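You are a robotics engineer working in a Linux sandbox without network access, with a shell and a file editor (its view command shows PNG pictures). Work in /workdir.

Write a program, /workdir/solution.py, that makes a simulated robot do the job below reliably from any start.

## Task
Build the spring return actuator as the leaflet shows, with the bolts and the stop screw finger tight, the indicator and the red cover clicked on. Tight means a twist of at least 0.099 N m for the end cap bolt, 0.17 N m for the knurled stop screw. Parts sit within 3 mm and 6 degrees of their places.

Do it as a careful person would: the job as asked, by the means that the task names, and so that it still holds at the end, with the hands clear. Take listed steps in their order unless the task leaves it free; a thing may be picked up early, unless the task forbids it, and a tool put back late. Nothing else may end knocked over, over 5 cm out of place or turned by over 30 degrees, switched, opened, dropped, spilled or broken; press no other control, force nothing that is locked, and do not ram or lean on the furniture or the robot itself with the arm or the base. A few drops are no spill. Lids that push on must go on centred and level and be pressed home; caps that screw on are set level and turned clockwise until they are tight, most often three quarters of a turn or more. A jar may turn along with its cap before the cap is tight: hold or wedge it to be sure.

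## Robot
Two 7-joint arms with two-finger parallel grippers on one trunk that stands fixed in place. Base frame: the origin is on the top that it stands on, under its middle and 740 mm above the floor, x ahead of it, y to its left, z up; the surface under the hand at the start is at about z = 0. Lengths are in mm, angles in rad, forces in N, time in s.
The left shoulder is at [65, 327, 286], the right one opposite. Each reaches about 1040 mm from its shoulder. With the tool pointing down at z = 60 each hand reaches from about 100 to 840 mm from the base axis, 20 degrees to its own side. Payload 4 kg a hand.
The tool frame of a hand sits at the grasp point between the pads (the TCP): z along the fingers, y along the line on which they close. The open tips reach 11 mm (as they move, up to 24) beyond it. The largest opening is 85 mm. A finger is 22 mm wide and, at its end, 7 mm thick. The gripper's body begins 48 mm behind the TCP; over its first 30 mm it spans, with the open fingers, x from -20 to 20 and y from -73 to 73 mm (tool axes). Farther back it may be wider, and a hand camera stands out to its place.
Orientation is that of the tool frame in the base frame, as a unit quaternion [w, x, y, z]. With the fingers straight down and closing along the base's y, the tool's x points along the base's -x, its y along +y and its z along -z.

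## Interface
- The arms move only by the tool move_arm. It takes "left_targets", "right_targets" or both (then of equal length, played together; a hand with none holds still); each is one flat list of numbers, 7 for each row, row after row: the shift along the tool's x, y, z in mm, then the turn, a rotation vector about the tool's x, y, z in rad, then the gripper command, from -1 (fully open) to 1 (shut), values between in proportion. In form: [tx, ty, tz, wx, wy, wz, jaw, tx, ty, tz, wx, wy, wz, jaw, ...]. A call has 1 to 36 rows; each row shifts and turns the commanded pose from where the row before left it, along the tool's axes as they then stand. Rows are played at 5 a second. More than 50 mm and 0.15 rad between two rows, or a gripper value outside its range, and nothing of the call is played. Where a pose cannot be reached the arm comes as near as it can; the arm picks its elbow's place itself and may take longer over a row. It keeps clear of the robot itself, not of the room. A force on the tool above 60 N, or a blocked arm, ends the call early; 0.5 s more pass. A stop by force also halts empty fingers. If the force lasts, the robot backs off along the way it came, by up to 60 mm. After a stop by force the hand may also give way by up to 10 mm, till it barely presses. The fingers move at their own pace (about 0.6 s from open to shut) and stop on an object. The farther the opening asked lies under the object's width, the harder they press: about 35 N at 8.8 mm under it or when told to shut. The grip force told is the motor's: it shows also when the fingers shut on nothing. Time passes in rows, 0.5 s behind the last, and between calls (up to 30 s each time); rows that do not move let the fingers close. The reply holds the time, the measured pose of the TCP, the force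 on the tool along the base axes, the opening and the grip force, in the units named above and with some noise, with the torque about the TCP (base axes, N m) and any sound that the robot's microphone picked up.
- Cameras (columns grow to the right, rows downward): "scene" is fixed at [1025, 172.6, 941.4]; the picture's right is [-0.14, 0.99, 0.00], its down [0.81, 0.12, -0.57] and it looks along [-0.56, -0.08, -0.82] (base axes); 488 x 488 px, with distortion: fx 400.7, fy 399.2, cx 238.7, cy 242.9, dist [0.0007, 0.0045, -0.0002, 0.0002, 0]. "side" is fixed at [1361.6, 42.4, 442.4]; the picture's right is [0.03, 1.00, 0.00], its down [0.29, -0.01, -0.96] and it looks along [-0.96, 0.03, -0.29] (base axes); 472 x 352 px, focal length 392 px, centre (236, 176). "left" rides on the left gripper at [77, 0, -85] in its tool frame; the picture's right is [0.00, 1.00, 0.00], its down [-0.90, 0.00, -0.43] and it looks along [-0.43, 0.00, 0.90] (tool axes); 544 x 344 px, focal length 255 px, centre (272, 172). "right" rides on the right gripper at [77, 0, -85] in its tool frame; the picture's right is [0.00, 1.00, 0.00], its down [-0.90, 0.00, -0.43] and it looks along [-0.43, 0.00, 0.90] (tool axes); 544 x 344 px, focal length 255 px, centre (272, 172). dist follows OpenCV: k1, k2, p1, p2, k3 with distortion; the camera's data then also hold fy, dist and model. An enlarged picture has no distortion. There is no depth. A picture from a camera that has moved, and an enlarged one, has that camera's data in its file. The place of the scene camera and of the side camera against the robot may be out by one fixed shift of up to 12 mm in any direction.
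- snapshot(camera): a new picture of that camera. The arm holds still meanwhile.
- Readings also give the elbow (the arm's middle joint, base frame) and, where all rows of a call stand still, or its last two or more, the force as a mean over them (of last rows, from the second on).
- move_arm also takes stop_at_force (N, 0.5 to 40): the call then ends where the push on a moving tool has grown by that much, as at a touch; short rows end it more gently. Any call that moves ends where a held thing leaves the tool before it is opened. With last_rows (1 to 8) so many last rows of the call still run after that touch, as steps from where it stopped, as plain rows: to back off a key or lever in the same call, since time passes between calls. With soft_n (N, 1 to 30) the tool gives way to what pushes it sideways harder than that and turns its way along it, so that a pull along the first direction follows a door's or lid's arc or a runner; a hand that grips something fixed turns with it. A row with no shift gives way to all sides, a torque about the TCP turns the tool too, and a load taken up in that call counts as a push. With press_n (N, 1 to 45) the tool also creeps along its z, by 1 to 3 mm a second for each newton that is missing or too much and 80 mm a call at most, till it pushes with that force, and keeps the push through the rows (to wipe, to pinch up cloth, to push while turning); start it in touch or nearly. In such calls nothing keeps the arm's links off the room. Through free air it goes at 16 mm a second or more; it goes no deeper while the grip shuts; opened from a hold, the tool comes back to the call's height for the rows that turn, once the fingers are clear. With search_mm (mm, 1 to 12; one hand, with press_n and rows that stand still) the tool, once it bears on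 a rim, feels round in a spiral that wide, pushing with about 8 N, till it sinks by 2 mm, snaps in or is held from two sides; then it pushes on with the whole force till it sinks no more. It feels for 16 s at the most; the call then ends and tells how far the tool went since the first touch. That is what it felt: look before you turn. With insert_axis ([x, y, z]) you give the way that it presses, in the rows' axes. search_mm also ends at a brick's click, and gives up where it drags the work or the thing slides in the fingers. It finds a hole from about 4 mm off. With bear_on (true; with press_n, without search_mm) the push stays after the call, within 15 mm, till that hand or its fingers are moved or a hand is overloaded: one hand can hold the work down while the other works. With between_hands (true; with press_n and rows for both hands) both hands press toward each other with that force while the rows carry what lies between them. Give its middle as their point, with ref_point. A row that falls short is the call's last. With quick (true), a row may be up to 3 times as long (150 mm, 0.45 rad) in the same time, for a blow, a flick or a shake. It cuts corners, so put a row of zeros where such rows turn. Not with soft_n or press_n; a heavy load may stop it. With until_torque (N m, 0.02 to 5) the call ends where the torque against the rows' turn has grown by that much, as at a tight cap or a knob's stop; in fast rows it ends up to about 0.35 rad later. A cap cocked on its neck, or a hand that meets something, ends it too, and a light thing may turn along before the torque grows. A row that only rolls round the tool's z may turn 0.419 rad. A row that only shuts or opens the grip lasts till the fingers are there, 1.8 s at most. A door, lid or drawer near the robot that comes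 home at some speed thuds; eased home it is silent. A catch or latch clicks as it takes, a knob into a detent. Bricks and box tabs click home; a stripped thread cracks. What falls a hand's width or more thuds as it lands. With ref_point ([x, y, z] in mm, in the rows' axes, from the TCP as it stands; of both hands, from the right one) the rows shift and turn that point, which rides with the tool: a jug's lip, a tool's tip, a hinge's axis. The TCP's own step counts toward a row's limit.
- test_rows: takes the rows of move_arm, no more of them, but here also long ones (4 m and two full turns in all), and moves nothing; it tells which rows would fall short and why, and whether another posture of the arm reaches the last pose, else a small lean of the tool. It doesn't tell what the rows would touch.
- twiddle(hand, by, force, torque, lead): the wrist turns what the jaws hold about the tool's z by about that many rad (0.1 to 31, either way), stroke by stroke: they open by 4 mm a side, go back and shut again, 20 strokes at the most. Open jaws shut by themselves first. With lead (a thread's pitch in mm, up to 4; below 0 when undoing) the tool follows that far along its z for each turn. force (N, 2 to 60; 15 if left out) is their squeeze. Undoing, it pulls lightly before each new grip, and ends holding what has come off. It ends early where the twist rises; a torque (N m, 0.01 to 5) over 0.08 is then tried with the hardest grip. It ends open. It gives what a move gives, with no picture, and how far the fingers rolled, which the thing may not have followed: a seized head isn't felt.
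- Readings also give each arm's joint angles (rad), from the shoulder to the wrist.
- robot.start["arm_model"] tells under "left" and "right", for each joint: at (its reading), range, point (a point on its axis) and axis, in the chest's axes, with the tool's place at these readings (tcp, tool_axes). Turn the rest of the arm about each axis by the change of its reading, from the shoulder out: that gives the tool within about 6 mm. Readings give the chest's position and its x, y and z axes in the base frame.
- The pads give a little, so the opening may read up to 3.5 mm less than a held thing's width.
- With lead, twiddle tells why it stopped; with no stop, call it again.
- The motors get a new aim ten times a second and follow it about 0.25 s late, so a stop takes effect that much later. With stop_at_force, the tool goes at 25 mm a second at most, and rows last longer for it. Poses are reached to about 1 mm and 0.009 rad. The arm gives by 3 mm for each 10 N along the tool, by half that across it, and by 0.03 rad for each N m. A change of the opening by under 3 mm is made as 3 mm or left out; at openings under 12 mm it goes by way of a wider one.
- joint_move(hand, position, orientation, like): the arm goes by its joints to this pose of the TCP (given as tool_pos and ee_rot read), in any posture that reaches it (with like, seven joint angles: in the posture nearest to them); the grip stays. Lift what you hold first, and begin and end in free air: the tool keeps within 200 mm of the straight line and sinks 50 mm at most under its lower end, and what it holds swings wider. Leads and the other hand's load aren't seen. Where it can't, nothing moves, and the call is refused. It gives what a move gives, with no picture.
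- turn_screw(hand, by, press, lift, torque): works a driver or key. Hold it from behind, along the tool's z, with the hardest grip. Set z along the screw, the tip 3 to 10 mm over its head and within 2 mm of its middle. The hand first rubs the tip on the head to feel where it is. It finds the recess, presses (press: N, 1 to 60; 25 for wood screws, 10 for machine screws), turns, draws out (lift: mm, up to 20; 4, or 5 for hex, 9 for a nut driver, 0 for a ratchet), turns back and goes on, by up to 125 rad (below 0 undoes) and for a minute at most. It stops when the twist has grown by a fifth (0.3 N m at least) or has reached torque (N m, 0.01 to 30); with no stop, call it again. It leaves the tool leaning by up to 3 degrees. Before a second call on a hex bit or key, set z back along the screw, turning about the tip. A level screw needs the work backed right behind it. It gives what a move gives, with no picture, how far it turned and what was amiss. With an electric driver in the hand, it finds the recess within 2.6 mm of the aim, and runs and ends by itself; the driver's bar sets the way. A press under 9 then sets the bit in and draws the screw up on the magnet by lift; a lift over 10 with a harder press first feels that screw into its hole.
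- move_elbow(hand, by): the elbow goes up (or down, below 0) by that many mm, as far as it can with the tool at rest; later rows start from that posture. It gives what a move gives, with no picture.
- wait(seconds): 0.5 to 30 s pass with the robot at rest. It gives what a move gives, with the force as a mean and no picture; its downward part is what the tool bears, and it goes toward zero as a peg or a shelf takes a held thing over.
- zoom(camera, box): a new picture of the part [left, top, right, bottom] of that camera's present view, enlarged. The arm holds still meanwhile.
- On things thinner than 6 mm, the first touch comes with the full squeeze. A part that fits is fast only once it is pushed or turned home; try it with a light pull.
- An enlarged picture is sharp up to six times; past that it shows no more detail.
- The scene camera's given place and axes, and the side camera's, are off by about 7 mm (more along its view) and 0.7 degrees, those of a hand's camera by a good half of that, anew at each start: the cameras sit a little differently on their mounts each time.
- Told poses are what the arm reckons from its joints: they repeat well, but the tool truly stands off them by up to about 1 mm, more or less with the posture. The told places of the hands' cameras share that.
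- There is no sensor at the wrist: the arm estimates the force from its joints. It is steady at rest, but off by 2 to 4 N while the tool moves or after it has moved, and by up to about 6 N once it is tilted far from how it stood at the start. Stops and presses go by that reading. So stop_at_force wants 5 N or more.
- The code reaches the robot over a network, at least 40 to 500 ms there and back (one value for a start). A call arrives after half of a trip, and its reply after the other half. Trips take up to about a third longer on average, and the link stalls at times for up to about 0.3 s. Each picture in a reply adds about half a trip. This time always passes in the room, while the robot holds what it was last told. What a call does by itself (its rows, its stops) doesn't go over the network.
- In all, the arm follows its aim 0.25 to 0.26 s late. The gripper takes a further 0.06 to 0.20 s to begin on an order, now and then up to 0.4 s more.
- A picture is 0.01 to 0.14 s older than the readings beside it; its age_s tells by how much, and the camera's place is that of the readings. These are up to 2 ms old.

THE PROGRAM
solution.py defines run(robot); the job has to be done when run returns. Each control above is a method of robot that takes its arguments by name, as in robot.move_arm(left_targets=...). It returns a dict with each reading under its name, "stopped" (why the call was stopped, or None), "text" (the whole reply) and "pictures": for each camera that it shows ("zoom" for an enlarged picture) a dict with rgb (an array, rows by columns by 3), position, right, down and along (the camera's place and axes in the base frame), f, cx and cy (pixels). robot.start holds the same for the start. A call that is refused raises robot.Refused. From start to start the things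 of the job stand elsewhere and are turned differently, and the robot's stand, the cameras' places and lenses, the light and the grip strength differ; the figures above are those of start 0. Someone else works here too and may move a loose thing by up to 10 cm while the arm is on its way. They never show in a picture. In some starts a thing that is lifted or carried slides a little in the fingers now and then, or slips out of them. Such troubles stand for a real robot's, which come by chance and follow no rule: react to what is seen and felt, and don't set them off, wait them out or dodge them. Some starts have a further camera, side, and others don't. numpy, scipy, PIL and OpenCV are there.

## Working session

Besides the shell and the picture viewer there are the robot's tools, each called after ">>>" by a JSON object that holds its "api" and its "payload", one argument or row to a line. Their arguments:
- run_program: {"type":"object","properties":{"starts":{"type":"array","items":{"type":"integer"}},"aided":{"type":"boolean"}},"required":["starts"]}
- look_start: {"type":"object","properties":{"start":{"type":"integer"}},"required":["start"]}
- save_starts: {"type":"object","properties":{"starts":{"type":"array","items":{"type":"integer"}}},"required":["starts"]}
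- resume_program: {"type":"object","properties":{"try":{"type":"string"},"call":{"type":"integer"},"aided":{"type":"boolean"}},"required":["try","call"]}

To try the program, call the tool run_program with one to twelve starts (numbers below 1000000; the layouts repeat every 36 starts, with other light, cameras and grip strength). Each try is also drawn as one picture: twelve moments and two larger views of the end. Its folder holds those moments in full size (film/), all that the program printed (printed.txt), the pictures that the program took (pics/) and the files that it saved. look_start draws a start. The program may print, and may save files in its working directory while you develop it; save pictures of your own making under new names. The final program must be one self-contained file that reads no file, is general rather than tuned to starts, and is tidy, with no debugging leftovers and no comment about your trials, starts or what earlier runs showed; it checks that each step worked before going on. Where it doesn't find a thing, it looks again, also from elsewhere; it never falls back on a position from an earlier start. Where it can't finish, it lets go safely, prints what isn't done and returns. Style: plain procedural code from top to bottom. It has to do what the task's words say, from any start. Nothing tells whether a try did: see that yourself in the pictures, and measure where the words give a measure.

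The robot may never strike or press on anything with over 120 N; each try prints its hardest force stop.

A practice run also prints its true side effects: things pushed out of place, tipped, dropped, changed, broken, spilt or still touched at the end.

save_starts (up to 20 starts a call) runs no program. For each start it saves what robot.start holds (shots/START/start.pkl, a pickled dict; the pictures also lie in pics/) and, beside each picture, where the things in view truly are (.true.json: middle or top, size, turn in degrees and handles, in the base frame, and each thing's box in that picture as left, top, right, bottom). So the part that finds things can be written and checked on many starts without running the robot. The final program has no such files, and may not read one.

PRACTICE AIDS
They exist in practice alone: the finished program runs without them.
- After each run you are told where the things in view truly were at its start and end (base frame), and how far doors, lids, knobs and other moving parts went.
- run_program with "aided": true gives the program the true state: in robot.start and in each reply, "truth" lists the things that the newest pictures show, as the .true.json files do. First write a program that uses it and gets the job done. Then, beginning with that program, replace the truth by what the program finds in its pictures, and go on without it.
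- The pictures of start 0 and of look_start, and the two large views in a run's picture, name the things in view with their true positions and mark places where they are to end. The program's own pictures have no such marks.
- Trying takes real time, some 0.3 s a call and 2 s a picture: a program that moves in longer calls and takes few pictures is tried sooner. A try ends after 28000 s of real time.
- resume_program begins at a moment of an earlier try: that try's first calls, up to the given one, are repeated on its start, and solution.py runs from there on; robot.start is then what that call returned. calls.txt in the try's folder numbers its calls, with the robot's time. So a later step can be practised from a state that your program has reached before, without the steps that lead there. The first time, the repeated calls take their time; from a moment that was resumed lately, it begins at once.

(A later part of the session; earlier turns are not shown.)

```bash
cd /workdir && cat src/60_grasp.py
```

```text
# ---------------------------------------------------------------- taking and putting down

# A part is gripped across a width that it has over a stretch of its axis, the fingers reaching down to one of the
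# lows; a ring is gripped by its wall, at that radius. Grips after the first serve only to put a part somewhere handier,
# and so do those from end to end.
Grip = collections.namedtuple("Grip", "width stretch lows wall endwise", defaults=[0, False])


def end_to_end(z0, z1):
    return Grip(z1 - z0, (z0, z1), (), endwise=True)


GRIPS = {
    "pinion": [Grip(17.6, (18, 51), (22.5,)), Grip(26, (-31, 18), (-12, -28)), Grip(17.6, (-61, -31), (-56,))],
    "bush": [Grip(33.4, (0.5, 11), (1.9,)), Grip(33.4, (0.5, 11), (-7,)), end_to_end(-11, 11)],
    "collar": [Grip(29.4, (-4, 4), (-3.1,)), end_to_end(-4, 4)],
    "indicator": [Grip(37.4, (-8, 8), (-7, -4)), end_to_end(-8, 8)],
    "piston": [Grip(16, (0, 16), (2,)), Grip(74.2, (-16, 0), (-14,))],
    "spring": [Grip(15.6, (-19, 19), (8, 2, -4)), end_to_end(-19, 19)],
    "seal": [Grip(4.6, (-2.3, 2.3), (-2.8, -1.4), 42.6)],
    "end cap": [Grip(29.6, (36, 52), (38.5,))],
    "bolt": [Grip(13, (0, 10), (-1.5, -4.5, -8)), Grip(7.6, (-50, 0), (-25, -38, -52)), end_to_end(-50, 10)],
    "washer": [Grip(20.6, (-1.5, 1.5), (-2.8, -1.2, -0.6))],
    "stop screw": [Grip(21.6, (0, 12.6), (0, -5)), Grip(9.4, (-29, 0), (-25, -34)), end_to_end(-29, 12.6)],
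    "cover": [Grip(28, (0, 13.7), (4, 1.5)), end_to_end(0, 15)],
}
# A part first meets the assembly at entry mm from its place and is let go short mm from it. Stopping up to guided mm
# before that, it is led by chamfers and only wants a press; up to engaged mm before, it is safe to let go of.
# Its turn about its axis is right every key degrees; 0 stands for any.
Job = collections.namedtuple("Job", "entry short guided engaged key")
JOBS = {"pinion": Job(94, 14, 0, 2.5, 0), "bush": Job(40, 0, 13, 13, 0), "collar": Job(18, 0, 9, 4, 0),
        "indicator": Job(10, 0, 6, 5, 180), "piston": Job(71, 0, 12, 8, 360), "spring": Job(32, 0, 0, 3.5, 0),
        "seal": Job(32, 5.5, 0, 4, 0), "end cap": Job(28, 0, 7, 6, 90), "bolt": Job(50, 7.4, 0, 1.5, 0),
        "washer": Job(3, 3, 0, 3, 0), "stop screw": Job(29, 9, 0, 2.5, 0), "cover": Job(11, 0, 0, 5, 0)}
SPINS = range(0, 360, 15)
SPUN = {spin: about(EZ, spin) for spin in SPINS}
STEEPEST_PICK, STEEPEST_DELIVERY = 56, 85  # degrees by which the hand may lean


def hold_pose(grip, tilt, past, low, flip, spin):
    """The tool's pose in a part's frame: tilted off the axis, its tips past it and its lowest corner at low.

    On a wall the hand is tilted outwards; from end to end, low is how far aside of the axis it grips.
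    """
    R = about(EY, tilt) @ frame(-EZ, heading(flip))
    tip = vec(-past, 0, low + 11 * np.sin(np.radians(tilt)))
    if grip.wall:
        R = about(EX, -tilt) @ frame(-EZ, heading(flip))
        tip = vec(0, grip.wall + low * np.tan(np.radians(tilt)), low)
    if grip.endwise:
        R = about(EY, tilt) @ frame(-EZ, heading(flip + 90))
        tip = vec(-past, low, np.mean(grip.stretch))
    return compose((np.zeros(3), about(EZ, spin)), (tip - R[:, 2] * tip_reach(grip.width), R))


def hold_sorts(grip, anywhere):
    """The ways to take a grip, but for the spin about the part's axis, as (cost, way): by how well the pads bear."""
    if grip.wall:
        return [(2.0 * grip.lows.index(low), (grip, tilt, 0, low, flip))
                for tilt in (15, 8, 0) for low in grip.lows for flip in (0, 180)]
    if grip.endwise:
        return [(2.0 + (aside / 7) ** 2 + ((past - 5) / 4) ** 2, (grip, 90, past, aside, flip))
                for past in (1.5, 3, 5) for aside in (0, -7, 7) for flip in (0, 180)]
    z, length, sorts = np.linspace(*grip.stretch, 40), grip.stretch[1] - grip.stretch[0], []
    lows = (*grip.lows, grip.stretch[0] - 6, grip.stretch[0] - 14) if anywhere else grip.lows
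    for tilt, past, low in itertools.product((*range(0, 91, 10), 110, 130, 150), (-2, 0, 2.5, 5, 8), lows):
        sine, cosine = np.sin(np.radians(tilt)), np.cos(np.radians(tilt))
        above = z - low - 11 * sine
        depth, aside = past * sine + above * cosine, past * cosine - above * sine
        bearing = np.mean(np.clip(depth / min(5, length / 2), 0, 1) * np.clip((11 - np.abs(aside)) / 2, 0, 1)) * length
        sorts.append((bearing, (past * cosine / 8) ** 2 + 0.3 * lows.index(low), (grip, tilt, past, low)))
    ample = min(max(sort[0] for sort in sorts), 18 if grip is GRIPS["pinion"][0] else 9)
    return [(cost + 8 * max(0, 1 - bearing / ample) ** 2, (*way, flip))
            for bearing, cost, way in sorts if bearing > 0.4 * ample for flip in (0, 180)]


def backed(pose, by):
    """A tool pose drawn back along its fingers."""
    return moved(pose, -by * pose[1][:, 2])


def crowding(poses, width, obstacles, ample=7):
    """A cost for how far the hand's room at these poses falls short of ample."""
    gap = hand_gaps(poses, width, obstacles).min(0)
    things, own = gap[:len(obstacles) + 1], gap[len(obstacles) + 1:]
    if things.min() < 0.3 or own.min() < 9:
        return np.inf
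    return np.sum((np.maximum(0, ample - things) / 5) ** 2) + np.sum((np.maximum(0, 35 - own) / 12) ** 2)


def stance(poses):
    """A cost for the arm's posture at the first of these poses and for its lean there, and its joint angles."""
    hand = working_hand()
    found = postures(hand, poses[0])
    if not found or not all(reachable(hand, pose) for pose in poses[1:]) or forearm_gap(hand, [found[0][1]]) < 5:
        return np.inf, None
    return 0.5 * found[0][0] + (angle_between(poses[0][1][:, 2], -EZ) / 35) ** 2, found[0][1]


def best_delivery(thing, hold, width, goals, out):
    """The cheapest of the goals for a part in a given hold, as (cost, tool pose, joint angles)."""
    best, tried = (np.inf, None, None), []
    for pose in (compose(goal, hold) for goal in goals):
        if angle_between(pose[1][:, 2], -EZ) < STEEPEST_DELIVERY:
            tried.append((*stance([pose, moved(pose, out * (JOBS[thing["kind"]].entry + 20))]), pose))
    for cost, joints, pose in sorted(tried, key=lambda entry: entry[0]):
        if cost < best[0]:
            poses = [moved(pose, 2 * out), backed(moved(pose, 2 * out), 15), backed(pose, 45), moved(pose, 25 * out)]
            cost += crowding(poses, width + 3, others(thing))
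            best = min(best, (cost, pose, joints), key=lambda entry: entry[0])
    return best


def best_approach(thing, pose, width):
    """The cost of gripping a part at a tool pose, with the opening to come in with and the joint angles.

    Where the part seems sunk into what it lies on, that is taken to be lower by as much.
    """
    pose = moved(pose, thing["sunk"] * EZ)
    cramp = crowding([pose, moved(pose, 15 * EZ), moved(pose, 50 * EZ)], width, others(thing))
    cost, joints = stance([pose, backed(pose, 80), moved(pose, 50 * EZ)]) if cramp < np.inf else (np.inf, None)
    if cost == np.inf:
        return cost, None, None
    X = FORMS[thing["kind"]]["core"] @ thing["pose"][1].T + thing["pose"][0]
    eye = compose(backed(pose, 25), (CAMERA_PLACE, np.eye(3)))[0]
    cost += cramp / 2 + 2 * covered(X, eye, blockers_near(thing["pose"], thing))
    cost += sum(4 for place, R in thing.get("tried", ())
                if np.linalg.norm(place - pose[0]) < 20 and np.linalg.norm(rotvec(R.T @ pose[1])) < 0.3)
    way = [backed(pose, by) for by in (0, 12, 30, 55, 80)]
    tight, spare = min((crowding(way, width + spare, others()) + (14 - spare) ** 2 / 60, spare)
                       for spare in (min(14, 85 - width), 8, 4))
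    return cost + tight, width + spare, joints


def grasp_options(thing, goal_lean, anywhere):
    """The grips worth trying on a part as it lies, as (least cost, own cost, way, end, spin), cheapest first."""
    kind, R, options = thing["kind"], thing["pose"][1], []
    ends = [R, R @ about(EX, 180)] if kind in TWO_WAY else [R]
    if not KINDS[kind][2]:
        ends = [frame(end[:, 2], EZ if abs(end[2, 2]) < 0.99 else S["body"]["pose"][1][:, 0]) for end in ends]
    sorts = [sort for grip in GRIPS[kind][:None if anywhere else 1] for sort in hold_sorts(grip, anywhere)]
    for (cost, way), end, spin in itertools.product(sorts, ends, SPINS):
        (ahead, aside, upward), tilt = end[2] @ SPUN[spin], np.radians(way[1])
        lean = np.degrees(np.arccos(np.clip(np.sin(tilt) * ahead + np.cos(tilt) * upward, -1, 1)))
        if lean < STEEPEST_PICK and abs(goal_lean - way[1]) < STEEPEST_DELIVERY:
            slope = upward if way[0].endwise else aside
            cost += (slope / 0.3) ** 2 + (wrap(spin - 30, 60) * upward / 12) ** 2 * (kind == "bolt")
            options.append((cost + (lean / 35) ** 2 + ((goal_lean - way[1]) / 35) ** 2, cost, way, end, spin))
    return sorted(options, key=lambda option: option[0])


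def plan_grasp(thing, goals, out, approaches, deliveries, anywhere=False):
    """The best grip for taking a part to one of the goals, which it nears from the side that out points to; or None.

    Approaches and deliveries keep what has been worked out for the part where it lies, and for these goals.
    """
    key, place, best, patience = JOBS[thing["kind"]].key, thing["pose"][0], {"cost": np.inf}, 120
    for least, cost, way, end, spin in grasp_options(thing, angle_between(goals[0][1][:, 2], EZ), anywhere):
        if least > min(best["cost"] - 0.3, 12) or patience <= 0:
            break
        hold, width = hold_pose(*way, spin), way[0].width
        here, there = (way, end.tobytes(), spin), (*way, spin % key if key else 0)
        if cost + deliveries.get(there, (0,))[0] >= best["cost"] - 0.3:
            continue
        if here not in approaches:
            approaches[here] = best_approach(thing, compose((place, end), hold), width)
        approach, spread, joints = approaches[here]
        patience -= best["cost"] < 4
        if cost + approach >= best["cost"] - 0.3:
            continue
        if there not in deliveries:
            deliveries[there] = best_delivery(thing, hold_pose(*there), width, goals, out)
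        delivery, pose, far_joints = deliveries[there]
        cost += approach + delivery + (0.2 * np.abs(joints - far_joints).max() if delivery < np.inf else 0)
        if cost < best["cost"]:
            best = {"cost": cost, "pose": (place, end), "grip": way[0], "hold": hold, "opening": spread,
                    "goal": compose(pose, inverse(hold))}
            note("", best.update(way=(*way[1:], spin, way[0].width)))
    return best if best["cost"] < np.inf else None


def centred(grip, hold):
    """A part's pose in the tool frame once the closing fingers have drawn it to their middle."""
    place, R = inverse(hold)
    if grip.wall:
        wall = place + R @ (grip.wall * unit(hold[0] * (1, 1, 0)))
        return place - wall[1] * EY, R
    gripped = np.mean(grip.stretch) * EZ
    level = frame(R[:, 2] * (EY if grip.endwise else 1 - EY), R[:, 0])
    return (place + R @ gripped) * (1, 0, 1) - level @ gripped, level


def holding():
    """Whether the fingers stand as wide as the part that they should hold."""
    return S["held"] is not None and -3.8 < opening(working_hand()) - S["held"]["grip"].width < 3


def held_pose():
    return compose(tool(working_hand()), S["held"]["in_hand"])


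def seen_in_hand(slides):
    """The held part's pose in the tool frame as the camera shows it, with a score; it may have slid down by so much."""
    thing, (place, R) = S["held"], tool(HAND)
    kind, pose = thing["kind"], compose(held_pose(), thing["bias"])
    pic, blockers = look(middle_of(kind, pose), FORMS[kind]["radius"] + 12), blockers_near(pose)
    down, across, _ = frame(R[:, 1], -EZ).T
    free = freedom([3 * down, 0.5 * across], [4 * R[:, 1]] + [3 * pose[1][:, 2]] * bool(JOBS[kind].key))
    pads = place + R[:, 2] * (tip_reach(opening(HAND)) - 6)
    found = [fit(FORMS[kind], moved(pose, slide * down), [pic], free, 2.0, blockers, pads) for slide in slides]
    pose, share = max(found, key=lambda entry: entry[1])
    return compose(inverse(tool(HAND)), pose), share


def check_hold():
    """Makes sure that the part is still held, and allows for it if it has slid in the fingers."""
    thing = S["held"]
    if not holding():
        raise Trouble(f"the {thing['kind']} is no longer in the fingers")
    seen, share = seen_in_hand((0, 3, 6, 9))
    seen = compose(seen, inverse(thing["bias"]))
    shift, R = compose(inverse(thing["in_hand"]), seen)
    note("slide", thing["kind"], shift, np.degrees(rotvec(R)), round(share, 2), round(thing["share"], 2))
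    if share > 0.6 * thing["share"] and (np.linalg.norm(shift) > 1.3 or np.degrees(np.linalg.norm(rotvec(R))) > 2.5):
        thing["in_hand"] = seen


def still_there(thing, pics):
    """Sets a part's place by the pictures taken on the way down to it; raises where they don't show it there."""
    kind, blockers = thing["kind"], blockers_near(thing["pose"], thing)
    pics = [pic for pic in pics if in_sight(kind, thing["pose"], pic, blockers)[0].mean() > 0.3]
    if pics:
        _, pose = refit(thing, thing["pose"], pics, freedom([2 * EX, 2 * EY], [2 * EZ]), 2.0)
        score = fit(FORMS[kind], pose, pics[-1:], freedom([0.3 * EX, 0.3 * EY]), 1.0, blockers)[1]
        note("hover", kind, pose[0] - thing["pose"][0], round(score, 2), round(thing["score"], 2))
        if score < 0.45 * thing["score"] or np.linalg.norm(middle_of(kind, pose) - middle_of(kind, thing["pose"])) > 4:
            raise Trouble(f"the {kind} is not where it was")
        thing["pose"] = pose


def come_down(thing, hold, width):
    """Brings the open fingers round a part, looking at it on the way; for a flat washer, down until they touch."""
    hand, pics = working_hand(), []
    set_jaws(hand, width)
    travel(hand, backed(compose(thing["pose"], hold), 80))
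    for back in (80, 25) if hand == HAND else ():
        if back < 80:
            checked(line(hand, backed(compose(thing["pose"], hold), back), step=20))
        pics.append(look(middle_of(thing["kind"], thing["pose"]), FORMS[thing["kind"]]["radius"] + 10))
        still_there(thing, pics)
    pose = compose(thing["pose"], hold)
    lies_flat = thing["kind"] == "washer" and hand_gaps([pose], width, others(thing)).min() < 2.5
    line(hand, backed(pose, 18), backed(pose, -4 * lies_flat), step=5, stop_at_force=7 if lies_flat else 10)
    if np.linalg.norm(tool(hand)[0] - pose[0]) > 3 + lies_flat:
        raise Trouble(f"the fingers met something on their way to the {thing['kind']}")


def take(thing, grasp):
    """Grips a part and lifts it."""
    hand = working_hand()
    thing.update(pose=grasp["pose"], grip=grasp["grip"], astray=True, misses=thing.get("misses", 0) + 1)
    thing.setdefault("tried", []).append(compose(grasp["pose"], grasp["hold"]))
    come_down(thing, grasp["hold"], grasp["opening"])
    set_jaws(hand, 0)
    thing["in_hand"] = centred(thing["grip"], compose(inverse(thing["pose"]), tool(hand)))
    thing["bias"], S["held"] = (np.zeros(3), np.eye(3)), thing
    if not holding():
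        S["held"] = None
        set_jaws(hand, grasp["opening"])
        raise Trouble(f"the fingers did not close on the {thing['kind']}")
    forget(thing)
    thing["misses"] = 0
    if hand == HAND:
        seen, thing["share"] = seen_in_hand((0,))
        thing["bias"] = compose(inverse(thing["in_hand"]), seen)
    note("bias", thing["kind"], thing["bias"][0], np.degrees(rotvec(thing["bias"][1])), opening(hand))
    checked(line(hand, moved(S["aim"][hand], 20 * EZ), moved(S["aim"][hand], 50 * EZ), step=15))


def let_go():
    """Opens the fingers, draws them back, and counts the part among the things that stand about."""
    hand, thing = working_hand(), S["held"]
    thing.update(pose=held_pose(), astray=False)
    S["things"].append(thing)
    S["held"] = None
    set_jaws(hand, thing["grip"].width + 6)
    line(hand, backed(S["aim"][hand], 20), backed(S["aim"][hand], 45), step=15)


def put_down(pose):
    """Lowers the held part on to the bench, or a holder, at a pose and lets go of it."""
    hand, there = working_hand(), compose(pose, inverse(S["held"]["in_hand"]))
    travel(hand, moved(there, 45 * EZ))
    checked(line(hand, moved(there, 15 * EZ)))
    line(hand, moved(there, -3 * EZ), step=3, stop_at_force=6)
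    let_go()


def room_round(spots, obstacles):
    """How much room there is round places on the bench; tall things count as nearer than they are."""
    X = spots * (1, 1, 0) + (S["bench"] + 3) * EZ
    return np.min([distance(form, pose, X) - 30 * (form["corners"][:, 2].max() > 100)
                   for form, pose in obstacles + POSTS], axis=0)


def free_spots():
    """Places on the bench among the holders where there is most room for a part."""
    anchors = [thing["pose"][0] for thing in S["things"]
               if thing["kind"] == "foot" or KINDS[thing["kind"]][1] == "dark"]
    spots = np.array([a + (b - a) * share for a, b in itertools.combinations(anchors, 2)
                      for share in np.arange(0.2, 0.85, 0.1)]).reshape(-1, 3) * (1, 1, 0)
    room, chosen = room_round(spots, others()), []
    for spot in spots[np.argsort(-room)][:np.sum(room > 0.6 * room.max(initial=0))]:
        if all(np.linalg.norm(spot - other) > 60 for other in chosen):
            chosen.append(spot)
    return chosen[:3]


def plan_set_up(thing, goals, out=None):
    """A grip for putting a part down elsewhere, turned towards the goals as far as can be; or None.

    Given the side from which the goals are neared, it tries for a place from which the part can go on to them.
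    The seal goes back on its rails, where the fingers can reach under it.
    """
    kind, was, approaches, deliveries, first = thing["kind"], thing["pose"], {}, {}, None
    ups = [up for up, lifts in KINDS[kind][3] if 0 in lifts] + list(circle(1, 12)) * (kind == "indicator")
    spots = free_spots()
    if kind == "seal":
        spots = [plate["pose"][0] * (1, 1, 0) + 15 * EZ for plate in known("seal plate")]
    for up in sorted(ups, key=lambda up: min(angle_between(up, R[2]) for _, R in goals)):
        place, R = resting_poses(kind, up, 0)[0]
        rests = [(spot + place, about(EZ, yaw) @ R) for spot in spots for yaw in range(0, 360, 30)]
        for _ in range(5 if kind in TWO_WAY or angle_between(up, was[1][2]) < 100 or not KINDS[kind][2] else 0):
            grasp = plan_grasp(thing, rests, EZ, approaches, {}, anywhere=True) if rests else None
            if grasp is None:
                break
            thing["pose"], first = grasp["goal"], first or grasp
            onward = grasp if out is None else plan_grasp(thing, goals, out, {}, deliveries)
            thing["pose"] = was
            if onward and onward["cost"] < 11:
                return grasp
            rests = [rest for rest in rests if np.linalg.norm(rotvec(rest[1].T @ grasp["goal"][1])) > 0.6]
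        if first:
            return first
    return None


def put_elsewhere(thing, goals, out=None):
    """Puts a part down in a handier place, if the working hand can grip it; tells whether it could."""
    grasp = plan_set_up(thing, goals, out)
    if grasp:
        note("set up", thing["kind"], working_hand(), grasp["way"], grasp["goal"], grasp["cost"])
        take(thing, grasp)
        put_down(grasp["goal"])
    return grasp is not None


def tips_on(point, R, axis, width):
    """The tool pose with these axes at which the finger tips first touch a point of a face that looks along an axis."""
    edge = 11 * np.sign(R[:, 0] @ axis) * R[:, 0] * (abs(R[:, 0] @ axis) > 0.05)
    return point + edge - R[:, 2] * tip_reach(width), R


def ways_to_slide(thing):
    """The best few shifts over the bench that bring a part into the open, as (cost, shift); none that would roll it."""
    kind, (place, R), obstacles, found = thing["kind"], thing["pose"], others(thing), []
    X, middle = FORMS[kind]["skin"] @ R.T + place + EZ, middle_of(kind, thing["pose"])
    least, spots = min(gaps(X, np.zeros(len(X)), obstacles)[1:].min(), 0) - 0.3, free_spots()
    for az, length in itertools.product(range(0, 360, 15), (40, 70)):
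        shift = heading(az) * length
        way = X + shift * np.linspace(0.1, 1, 10)[:, None, None]
        rolls = abs(R[2, 2]) < 0.4 and kind not in ("bolt", "piston") and abs(heading(az) @ R[:, 2]) < 0.9
        if not rolls and gaps(way, np.zeros(len(X)), obstacles)[:, 1:].min() > least:
            remote = min((np.linalg.norm(spot - middle - shift) for spot in spots), default=0)
            found.append((remote / 100 - min(room_round(middle + shift, obstacles), 50) / 8, shift))
    return sorted(found, key=lambda entry: entry[0])[:4]


def drag(thing):
    """Draws a part into the open under the shut finger tips, if they can reach it; tells whether they could."""
    hand, form, (place, R) = working_hand(), FORMS[thing["kind"]], thing["pose"]
    X, best = form["skin"] @ R.T + place, (np.inf, None, None)
    cores = form["core"][::3] @ R.T + place if form["tube"] else [core_of(thing["kind"], thing["pose"])]
    for (cost, shift), core in itertools.product(ways_to_slide(thing), cores):
        top = vec(*core[:2], X[np.linalg.norm((X - core)[:, :2], axis=1) < 16, 2].max())
        for az, lean in itertools.product(range(0, 360, 15), (0, 15, -15, 30, -30, 45, -45)):
            pose = tips_on(top, tool_down(az, lean), EZ, 0)
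            poses = [moved(pose, shift * share) for share in (0, 0.3, 0.6, 1)] + [backed(pose, 45)]
            total = cost + stance(poses)[0]
            if total < best[0]:
                total += crowding(poses, 0, others(thing))
                best = min(best, (total, pose, shift), key=lambda entry: entry[0])
    _, pose, shift = best
    if pose is None:
        return False
    note("drag", thing["kind"], hand, pose, shift)
    set_jaws(hand, 0)
    travel(hand, backed(pose, 45))
    line(hand, moved(pose, 12 * EZ), moved(pose, -8 * EZ), step=3, stop_at_force=6)
    start = S["aim"][hand]
    line(hand, moved(start, -2.5 * EZ), moved(start, shift - 2.5 * EZ), step=4, stop_at_force=30)
    thing.update(pose=moved(thing["pose"], (tool(hand)[0] - start[0]) * (1, 1, 0)), astray=True, misses=0)
    line(hand, moved(S["aim"][hand], 10 * EZ), step=3)
    line(hand, backed(S["aim"][hand], 40), step=15)
    return True


def by_helper(action, *arguments):
    """Has the other hand do something while the one that looks is out of its way; gives what came of it."""
    park(HAND)
    outcome = action(*arguments)
    park(HELPER)
    return outcome


def clear_round(thing):
    """Puts away a loose part that lies close to another; tells whether there was one that could be gripped."""
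    def gap(other):
        return distance(FORMS[other["kind"]], other["pose"], middle_of(thing["kind"], thing["pose"]))

    for other in sorted(loose_parts(), key=gap):
        if other is not thing and "cleared away" not in other and gap(other) < 70:
            other["cleared away"] = True
            inspect(other)
            if put_elsewhere(other, [other["pose"]]):
                return True
    return False


def set_up(thing, goals, out):
    """Makes a part that can't be gripped for its goals easier to get at."""
    if not (put_elsewhere(thing, goals, out) or clear_round(thing) or by_helper(put_elsewhere, thing, goals)
            or drag(thing) or by_helper(drag, thing)):
        raise DeadEnd(f"the {thing['kind']} can't be gripped where it lies")
```

```bash
cd /workdir && cat src/70_steps.py
```

```text
# ---------------------------------------------------------------- the assembly

SIDEWAYS, UPRIGHT = frame(-EY, EX), np.eye(3)
HOMES = {"pinion": ((0, -15, SHAFT_HEIGHT), SIDEWAYS), "bush": ((0, -47.5, SHAFT_HEIGHT), SIDEWAYS),
         "collar": ((0, -62.3, 99.5), SIDEWAYS), "indicator": ((0, -74, 99.3), SIDEWAYS),
         "piston": ((0, 0, 150), UPRIGHT), "seal": ((0, 0, 152.3), UPRIGHT), "end cap": ((0, 0, 154), UPRIGHT),
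         "washer": ((0, 0, 205.7), UPRIGHT), "stop screw": ((0, 0, 207.2), UPRIGHT),
         "cover": ((0, 0, 209.2), UPRIGHT)}
SPRING_HEIGHT = 163.0
THREADS = {"bolt": (1.25, 0.18), "stop screw": (1.5, 0.3)}  # pitch (mm), and the twist they are taken to (N m)
CLICKING = ("indicator", "cover")
ASKEW = {"indicator": 3.0, "end cap": 0.8}  # degrees of turn about the axis that are set right
GENTLE, FIRM = 18, 48  # N; a hand that points down can push sideways only gently
# Parts that the finger tips push home: on the end at this z, with this opening, and how hard at first.
PUSHED = {"pinion": (61, 0, GENTLE), "bush": (11, 23, FIRM), "collar": (4, 18, GENTLE), "indicator": (8, 0, FIRM),
          "piston": (16, 0, 35), "seal": (2.3, 85, FIRM), "end cap": (52, 18, 40), "cover": (15, 0, FIRM)}
# The other parts drop into their holes, and may then stand out of their places by so many mm.
DROPPED = {"spring": 3.0, "bolt": 7.9, "washer": 2.5, "stop screw": 11.0}


def along(home, by):
    return moved(home, by * home[1][:, 2])


def way_out(pose, home):
    """How far a part at this pose still stands out of its place."""
    return (pose[0] - home[0]) @ home[1][:, 2]


def clicked():
    """Whether the part in work has been heard to snap on, and not to come off again."""
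    return S["heard"].rfind("snap") > S["heard"].rfind("pop")


def press(hand, goal, axis, newtons, idle):
    """Pushes against an axis towards a pose, step by step, up to a force over the idle reading; then eases off."""
    def give():
        return (tool(hand)[0] - S["aim"][hand][0]) @ axis

    for _ in range(14):
        lacking = newtons - (force(hand) - idle) @ axis
        if lacking < 2 or give() > newtons / 1.3 or (tool(hand)[0] - goal[0]) @ axis < -5:
            break
        if line(hand, moved(S["aim"][hand], -axis * min(0.5 + lacking / 2.5, 7)), step=3)["stopped"]:
            break
    note("press", hand, round((force(hand) - idle) @ axis), round(give(), 1), round((tool(hand)[0] - goal[0]) @ axis, 1), S["heard"])
    line(hand, moved(S["aim"][hand], axis * max(give() - 1, 0)), step=3)


def insert(home):
    """Brings the held part into its place, as far as the fingers can follow, and lets go."""
    thing, axis = S["held"], home[1][:, 2]
    job = JOBS[thing["kind"]]

    def carrying(out):
        return compose(along(home, out), inverse(thing["in_hand"]))

    def left():
        return way_out(held_pose(), home) - job.short

    for attempt in range(3):
        travel(HAND, carrying(job.entry + 20))
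        check_hold()
        idle = force(HAND)
        checked(line(HAND, carrying(job.entry + 7)))
        line(HAND, carrying(job.short - (0 if thing["kind"] in ("pinion", "seal") else 3)), step=4, stop_at_force=9)
        note("guarded", thing["kind"], round(left(), 1), S["now"]["stopped"])
        if holding() and 0.5 < left() < job.guided:
            press(HAND, carrying(0), axis, GENTLE, idle)
        if holding() and left() > job.engaged and not clicked():
            play(HAND, [[0] * 6] * 8, press_n=12, search_mm=3 + attempt,
                 insert_axis=(S["aim"][HAND][1].T @ -axis).tolist())
            note("searched", round(left(), 1), S["heard"], S["now"]["stopped"])
        if not holding() or left() < job.engaged or clicked():
            return let_go()
        line(HAND, moved(S["aim"][HAND], axis * (job.entry + 15 - left() - job.short)), step=10)
    raise Trouble(f"the {thing['kind']} did not go in")


def measure(thing, home):
    """Looks at a part in the assembly; gives its pose in the frame of its place, or None if it is out of line."""
    kind, (*across, axis) = thing["kind"], home[1].T
    expected, more = way_out(thing["pose"], home), close_pictures(thing)
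    spins = range(0, 60, 10) if kind == "bolt" else range(-12, 13, 3) if JOBS[kind].key else (0,)
    poses = [along(spun(home, spin, axis), out) for out in np.arange(-2, JOBS[kind].entry + 4, 1.5) for spin in spins
             if abs(out - expected) < 14]
    free = freedom([2 * axis, *across], [*across, 3 * axis][:2 + bool(KINDS[kind][2])])
    pics = []
    for _ in range(2):
        pics += itertools.islice(more, 2)
        rough = scan(FORMS[kind], poses or [home], pics, across, 2.4, blockers_near(home, thing))
        starts = [home, along(home, JOBS[kind].short), *(pose for _, pose in rough[:5])]
        score, pose = max((refit(thing, start, pics, free, 1.5) for start in starts),
                          key=lambda entry: entry[0] - 0.03 * np.linalg.norm(np.cross(entry[1][0] - home[0], axis)))
        off = compose(inverse(home), pose)
        note("measured", kind, off[0], np.degrees(rotvec(off[1])), round(score, 2))
        if score > 0.3 and np.hypot(*off[0][:2]) < 3 and angle_between(off[1][:, 2], EZ) < 10:
            thing["pose"], thing["score"] = pose, score
            return off
    return None


def pushing_pose(thing, home):
    """The best pose in which the finger tips touch the end of a part that is in its place; or None.

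    The fingers stand on other spots than in the push before, where they can.
    """
    (end, width, _), axis, best = PUSHED[thing["kind"]], home[1][:, 2], (np.inf, None)
    for tilt, flip, spin in itertools.product((0, 15, 25, 70), (0, 180), SPINS):
        R = home[1] @ about(EZ, spin) @ about(EY, tilt) @ frame(-EZ, heading(flip))
        pose = tips_on(along(home, end)[0], R, axis, width)
        if angle_between(R[:, 2], -EZ) < (25 if working_hand() == HAND else 91):
            cost = (tilt / 14) ** 2 + stance([pose, moved(pose, 45 * axis)])[0]
            cost += 2 * abs(R[:, 1] @ thing.get("pushed across", np.zeros(3)))
            if cost < best[0]:
                cost += crowding([moved(pose, 3 * axis), moved(pose, 45 * axis)], width, others(thing), 14)
                best = min(best, (cost, pose), key=lambda entry: entry[0])
    return best[1]


def push(thing, home, newtons):
    """Pushes on the end of a part with the finger tips; gives how far out it then felt, or None if out of reach."""
    hand, axis, pose = working_hand(), home[1][:, 2], pushing_pose(thing, home)
    if pose is None:
        return None
    clear = moved(pose, (way_out(thing["pose"], home) + 30) * axis)
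    set_jaws(hand, PUSHED[thing["kind"]][1])
    travel(hand, clear)
    idle = force(hand)
    line(hand, moved(pose, -3 * axis), step=4, stop_at_force=10)
    press(hand, pose, axis, newtons, idle)
    felt = (tool(hand)[0] - pose[0]) @ axis
    thing["pose"] = along(thing["pose"], max(felt, 0) - way_out(thing["pose"], home))
    thing["pushed across"] = pose[1][:, 1]
    note("pushed", thing["kind"], round(felt, 1), pose)
    if line(hand, clear, step=10)["stopped"]:
        checked(line(hand, clear, step=10))
    return felt


def push_home(thing, home, newtons):
    """Pushes a part home: firmly from the side with the helping hand, else with the one that brought it."""
    felt = by_helper(push, thing, home, newtons) if abs(home[1][2, 2]) < 0.5 and newtons > GENTLE else None
    if felt is None:
        felt = push(thing, home, newtons)
    if felt is None:
        raise DeadEnd(f"the {thing['kind']} can't be reached to push it home")
    return felt


def turn_home(thing, home, degrees):
    """Takes hold of a part in the assembly as it was brought there, and turns it about its axis."""
    hold, width = inverse(thing["in_hand"]), thing["grip"].width + 10
    come_down(thing, hold, width)
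    set_jaws(HAND, 0)
    thing["pose"] = spun(thing["pose"], degrees, home[1][:, 2])
    line(HAND, compose(thing["pose"], hold), compose(thing["pose"], hold))
    set_jaws(HAND, width)
    line(HAND, backed(S["aim"][HAND], 45), step=15)


def seat(thing, home):
    """Checks that a part that was let go is in its place, and sets it right if need be; False if it isn't there."""
    kind, felt, turns = thing["kind"], None, 0
    for _ in range(9):
        off = measure(thing, home)
        if off is None or kind in DROPPED:
            return off is not None and off[0][2] < DROPPED[kind]
        askew = azimuth(off[1][:, 0])
        if abs(askew) > ASKEW.get(kind, 180) and turns < 3:
            turn_home(thing, home, -askew)
            turns += 1
        elif felt is None:
            felt = push_home(thing, home, PUSHED[kind][2])
        elif clicked() if kind in CLICKING else felt + off[0][2] < 3.2:
            return True
        else:
            felt = push_home(thing, home, FIRM)
    raise DeadEnd(f"the {kind} does not go home")


def next_loose(kind):
    """The loose part of a kind to take next: awkward ones first, while there is most room for the hand."""
    loose = [thing for thing in known(kind) if not thing["fitted"]]
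    if not loose:
        return search(kind)
    return min(loose, key=lambda thing: abs(thing["pose"][1][2, 2]) * 1000
               + min(distance(*post, thing["pose"][0]) for post in POSTS))


def make_safe():
    """After a step has gone wrong: draws the hands back and puts down what is still held."""
    hand, thing = working_hand(), S["held"]
    if holding():
        set_jaws(hand, 0)
    if holding():
        put_down(thing["pose"])
    elif thing:
        thing["pose"], S["held"] = (held_pose()[0] * (1, 1, 0) + (S["bench"] + 15) * EZ, held_pose()[1]), None
    line(hand, backed(S["aim"][hand], 30), step=15)
    park(HELPER)


def recover(trouble):
    """Gets ready for another try after a trouble, unless that is of no use."""
    if isinstance(trouble, DeadEnd):
        raise trouble
    print(f"Trying again: {trouble}.")
    try:
        make_safe()
    except (Trouble, S["robot"].Refused):
        make_safe()


def fetch(thing, home):
    """Takes a loose part and puts it into a place; gives the place as it is turned to take the part, or None."""
    job = JOBS[thing["kind"]]
    goals = [along(spun(home, spin, home[1][:, 2]), job.short) for spin in range(0, 360, job.key or 15)]
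    inspect(thing)
    if thing.get("misses", 0) > 2 and drag(thing):
        return None
    grasp = plan_grasp(thing, goals, home[1][:, 2], {}, {})
    note("grasp", thing["kind"], grasp and (grasp["way"], round(grasp["cost"], 1), grasp["opening"]))
    if grasp is None:
        set_up(thing, goals, home[1][:, 2])
        return None
    take(thing, grasp)
    S["heard"], place = "", along(grasp["goal"], -job.short)
    insert(place)
    return place


def assemble(kind, home):
    """Fits a part of a kind at a place; gives the part."""
    thing, place = next_loose(kind), None
    for _ in range(16):
        try:
            place = place or fetch(thing, home)
            if place and seat(thing, place):
                thing["fitted"], thing["home"], S["bumped"] = True, place, []
                S["looked in vain"].clear()
                return thing
            if place:
                place, thing["astray"] = None, True
        except (Trouble, S["robot"].Refused) as trouble:
            recover(trouble)
    raise DeadEnd(f"the {kind} could not be fitted")


def turning_hold(thing):
    """The handiest grip from straight above on the head of a bolt or screw, leaving the wrist room to roll."""
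    def awkwardness(hold):
        pose = compose(thing["pose"], hold)
        return (min((cost + abs(joints[6] + 1.25) for cost, joints in postures(HAND, pose)), default=np.inf)
                + crowding([pose], thing["grip"].width + 12, others(thing)))

    thing["pose"] = thing["pose"][0], frame(EZ, thing["pose"][1][:, 0])
    return min((hold_pose(thing["grip"], 0, 0, 4.5, 0, spin) for spin in range(30, 390, 60)), key=awkwardness)


def screw_down(thing):
    """Turns a bolt or screw that stands in its hole with the fingers; tells whether the twist rose as asked."""
    kind, home = thing["kind"], thing["home"]
    pitch, torque = THREADS[kind]
    hold = turning_hold(thing)
    come_down(thing, hold, thing["grip"].width + 12)
    set_jaws(HAND, 0)
    line(HAND, moved(S["aim"][HAND], -3 * EZ), step=3, stop_at_force=6)
    for _ in range(6):
        stopped = call("twiddle", hand=HAND, by=31, force=15, torque=torque, lead=pitch)["stopped"] or ""
        above = tool(HAND)[0][2] - compose(home, hold)[0][2]
        note("twiddled", round(above, 1), S["now"].get("fingers rolled"), stopped)
        if stopped or above < -4:
            break
    S["aim"][HAND], S["jaw"][HAND] = tool(HAND), 1 - 2 * opening(HAND) / 85
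    thing["pose"] = along(home, max(0, above))
    line(HAND, backed(S["aim"][HAND], 45), step=15)
    return "torque" in stopped


def tighten(thing):
    """Screws a bolt or screw down until it is both tight and seen to be in its place."""
    for _ in range(4):
        try:
            tight = screw_down(thing)
            off = measure(thing, thing["home"])
            if tight and off is not None and off[0][2] < 1.5:
                return
        except (Trouble, S["robot"].Refused) as trouble:
            recover(trouble)
            measure(thing, thing["home"])
    raise DeadEnd(f"the {thing['kind']} did not come tight")


def fit_springs():
    pockets = in_body((0, 0, SPRING_HEIGHT))[0], frame(EZ, known("piston")[0]["pose"][1][:, 0])
    for k in (0, 2, 4, 1, 3, 5):
        assemble("spring", compose(pockets, (POCKETS[k], UPRIGHT)))


def fit_seal():
    """Fits the seal, and sets right any spring that has been nudged on the way."""
    assemble("seal", in_body(*HOMES["seal"]))
    for spring in known("spring"):
        if not seat(spring, spring["home"]):
            spring["fitted"] = False
            assemble("spring", spring["home"])


def fit_bolts():
    holes = in_body((0, 0, CAP_TOP))[0], frame(EZ, known("end cap")[0]["pose"][1][:, 0])
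    bolts = [assemble("bolt", compose(holes, (BOLT_PLACES[k], UPRIGHT))) for k in (0, 2, 1, 3)]
    for bolt in bolts:
        tighten(bolt)


STEPS = ("pinion", "bush", "collar", "indicator", "piston", "springs", "seal", "end cap", "bolts", "washer",
         "stop screw", "cover")


def do_step(step):
    if step == "springs":
        fit_springs()
    elif step == "seal":
        fit_seal()
    elif step == "bolts":
        fit_bolts()
    elif step == "stop screw":
        tighten(assemble(step, in_body(*HOMES[step])))
    else:
        assemble(step, in_body(*HOMES[step]))


def run(robot):
    begin(robot)
    to_do = list(STEPS)
    try:
        survey()
        while to_do:
            do_step(to_do[0])
            del to_do[0]
    except Exception as trouble:  # whatever it is, the part in the hand is to be put down safely
        print(f"Stopped: {trouble}.")
    try:
        if to_do:
            make_safe()
        park(HAND)
    except Exception as trouble:
        print(f"The hand could not be parked: {trouble}.")
    print("Not done: " + ", ".join(to_do) + "." if to_do else "The actuator is built.")
```

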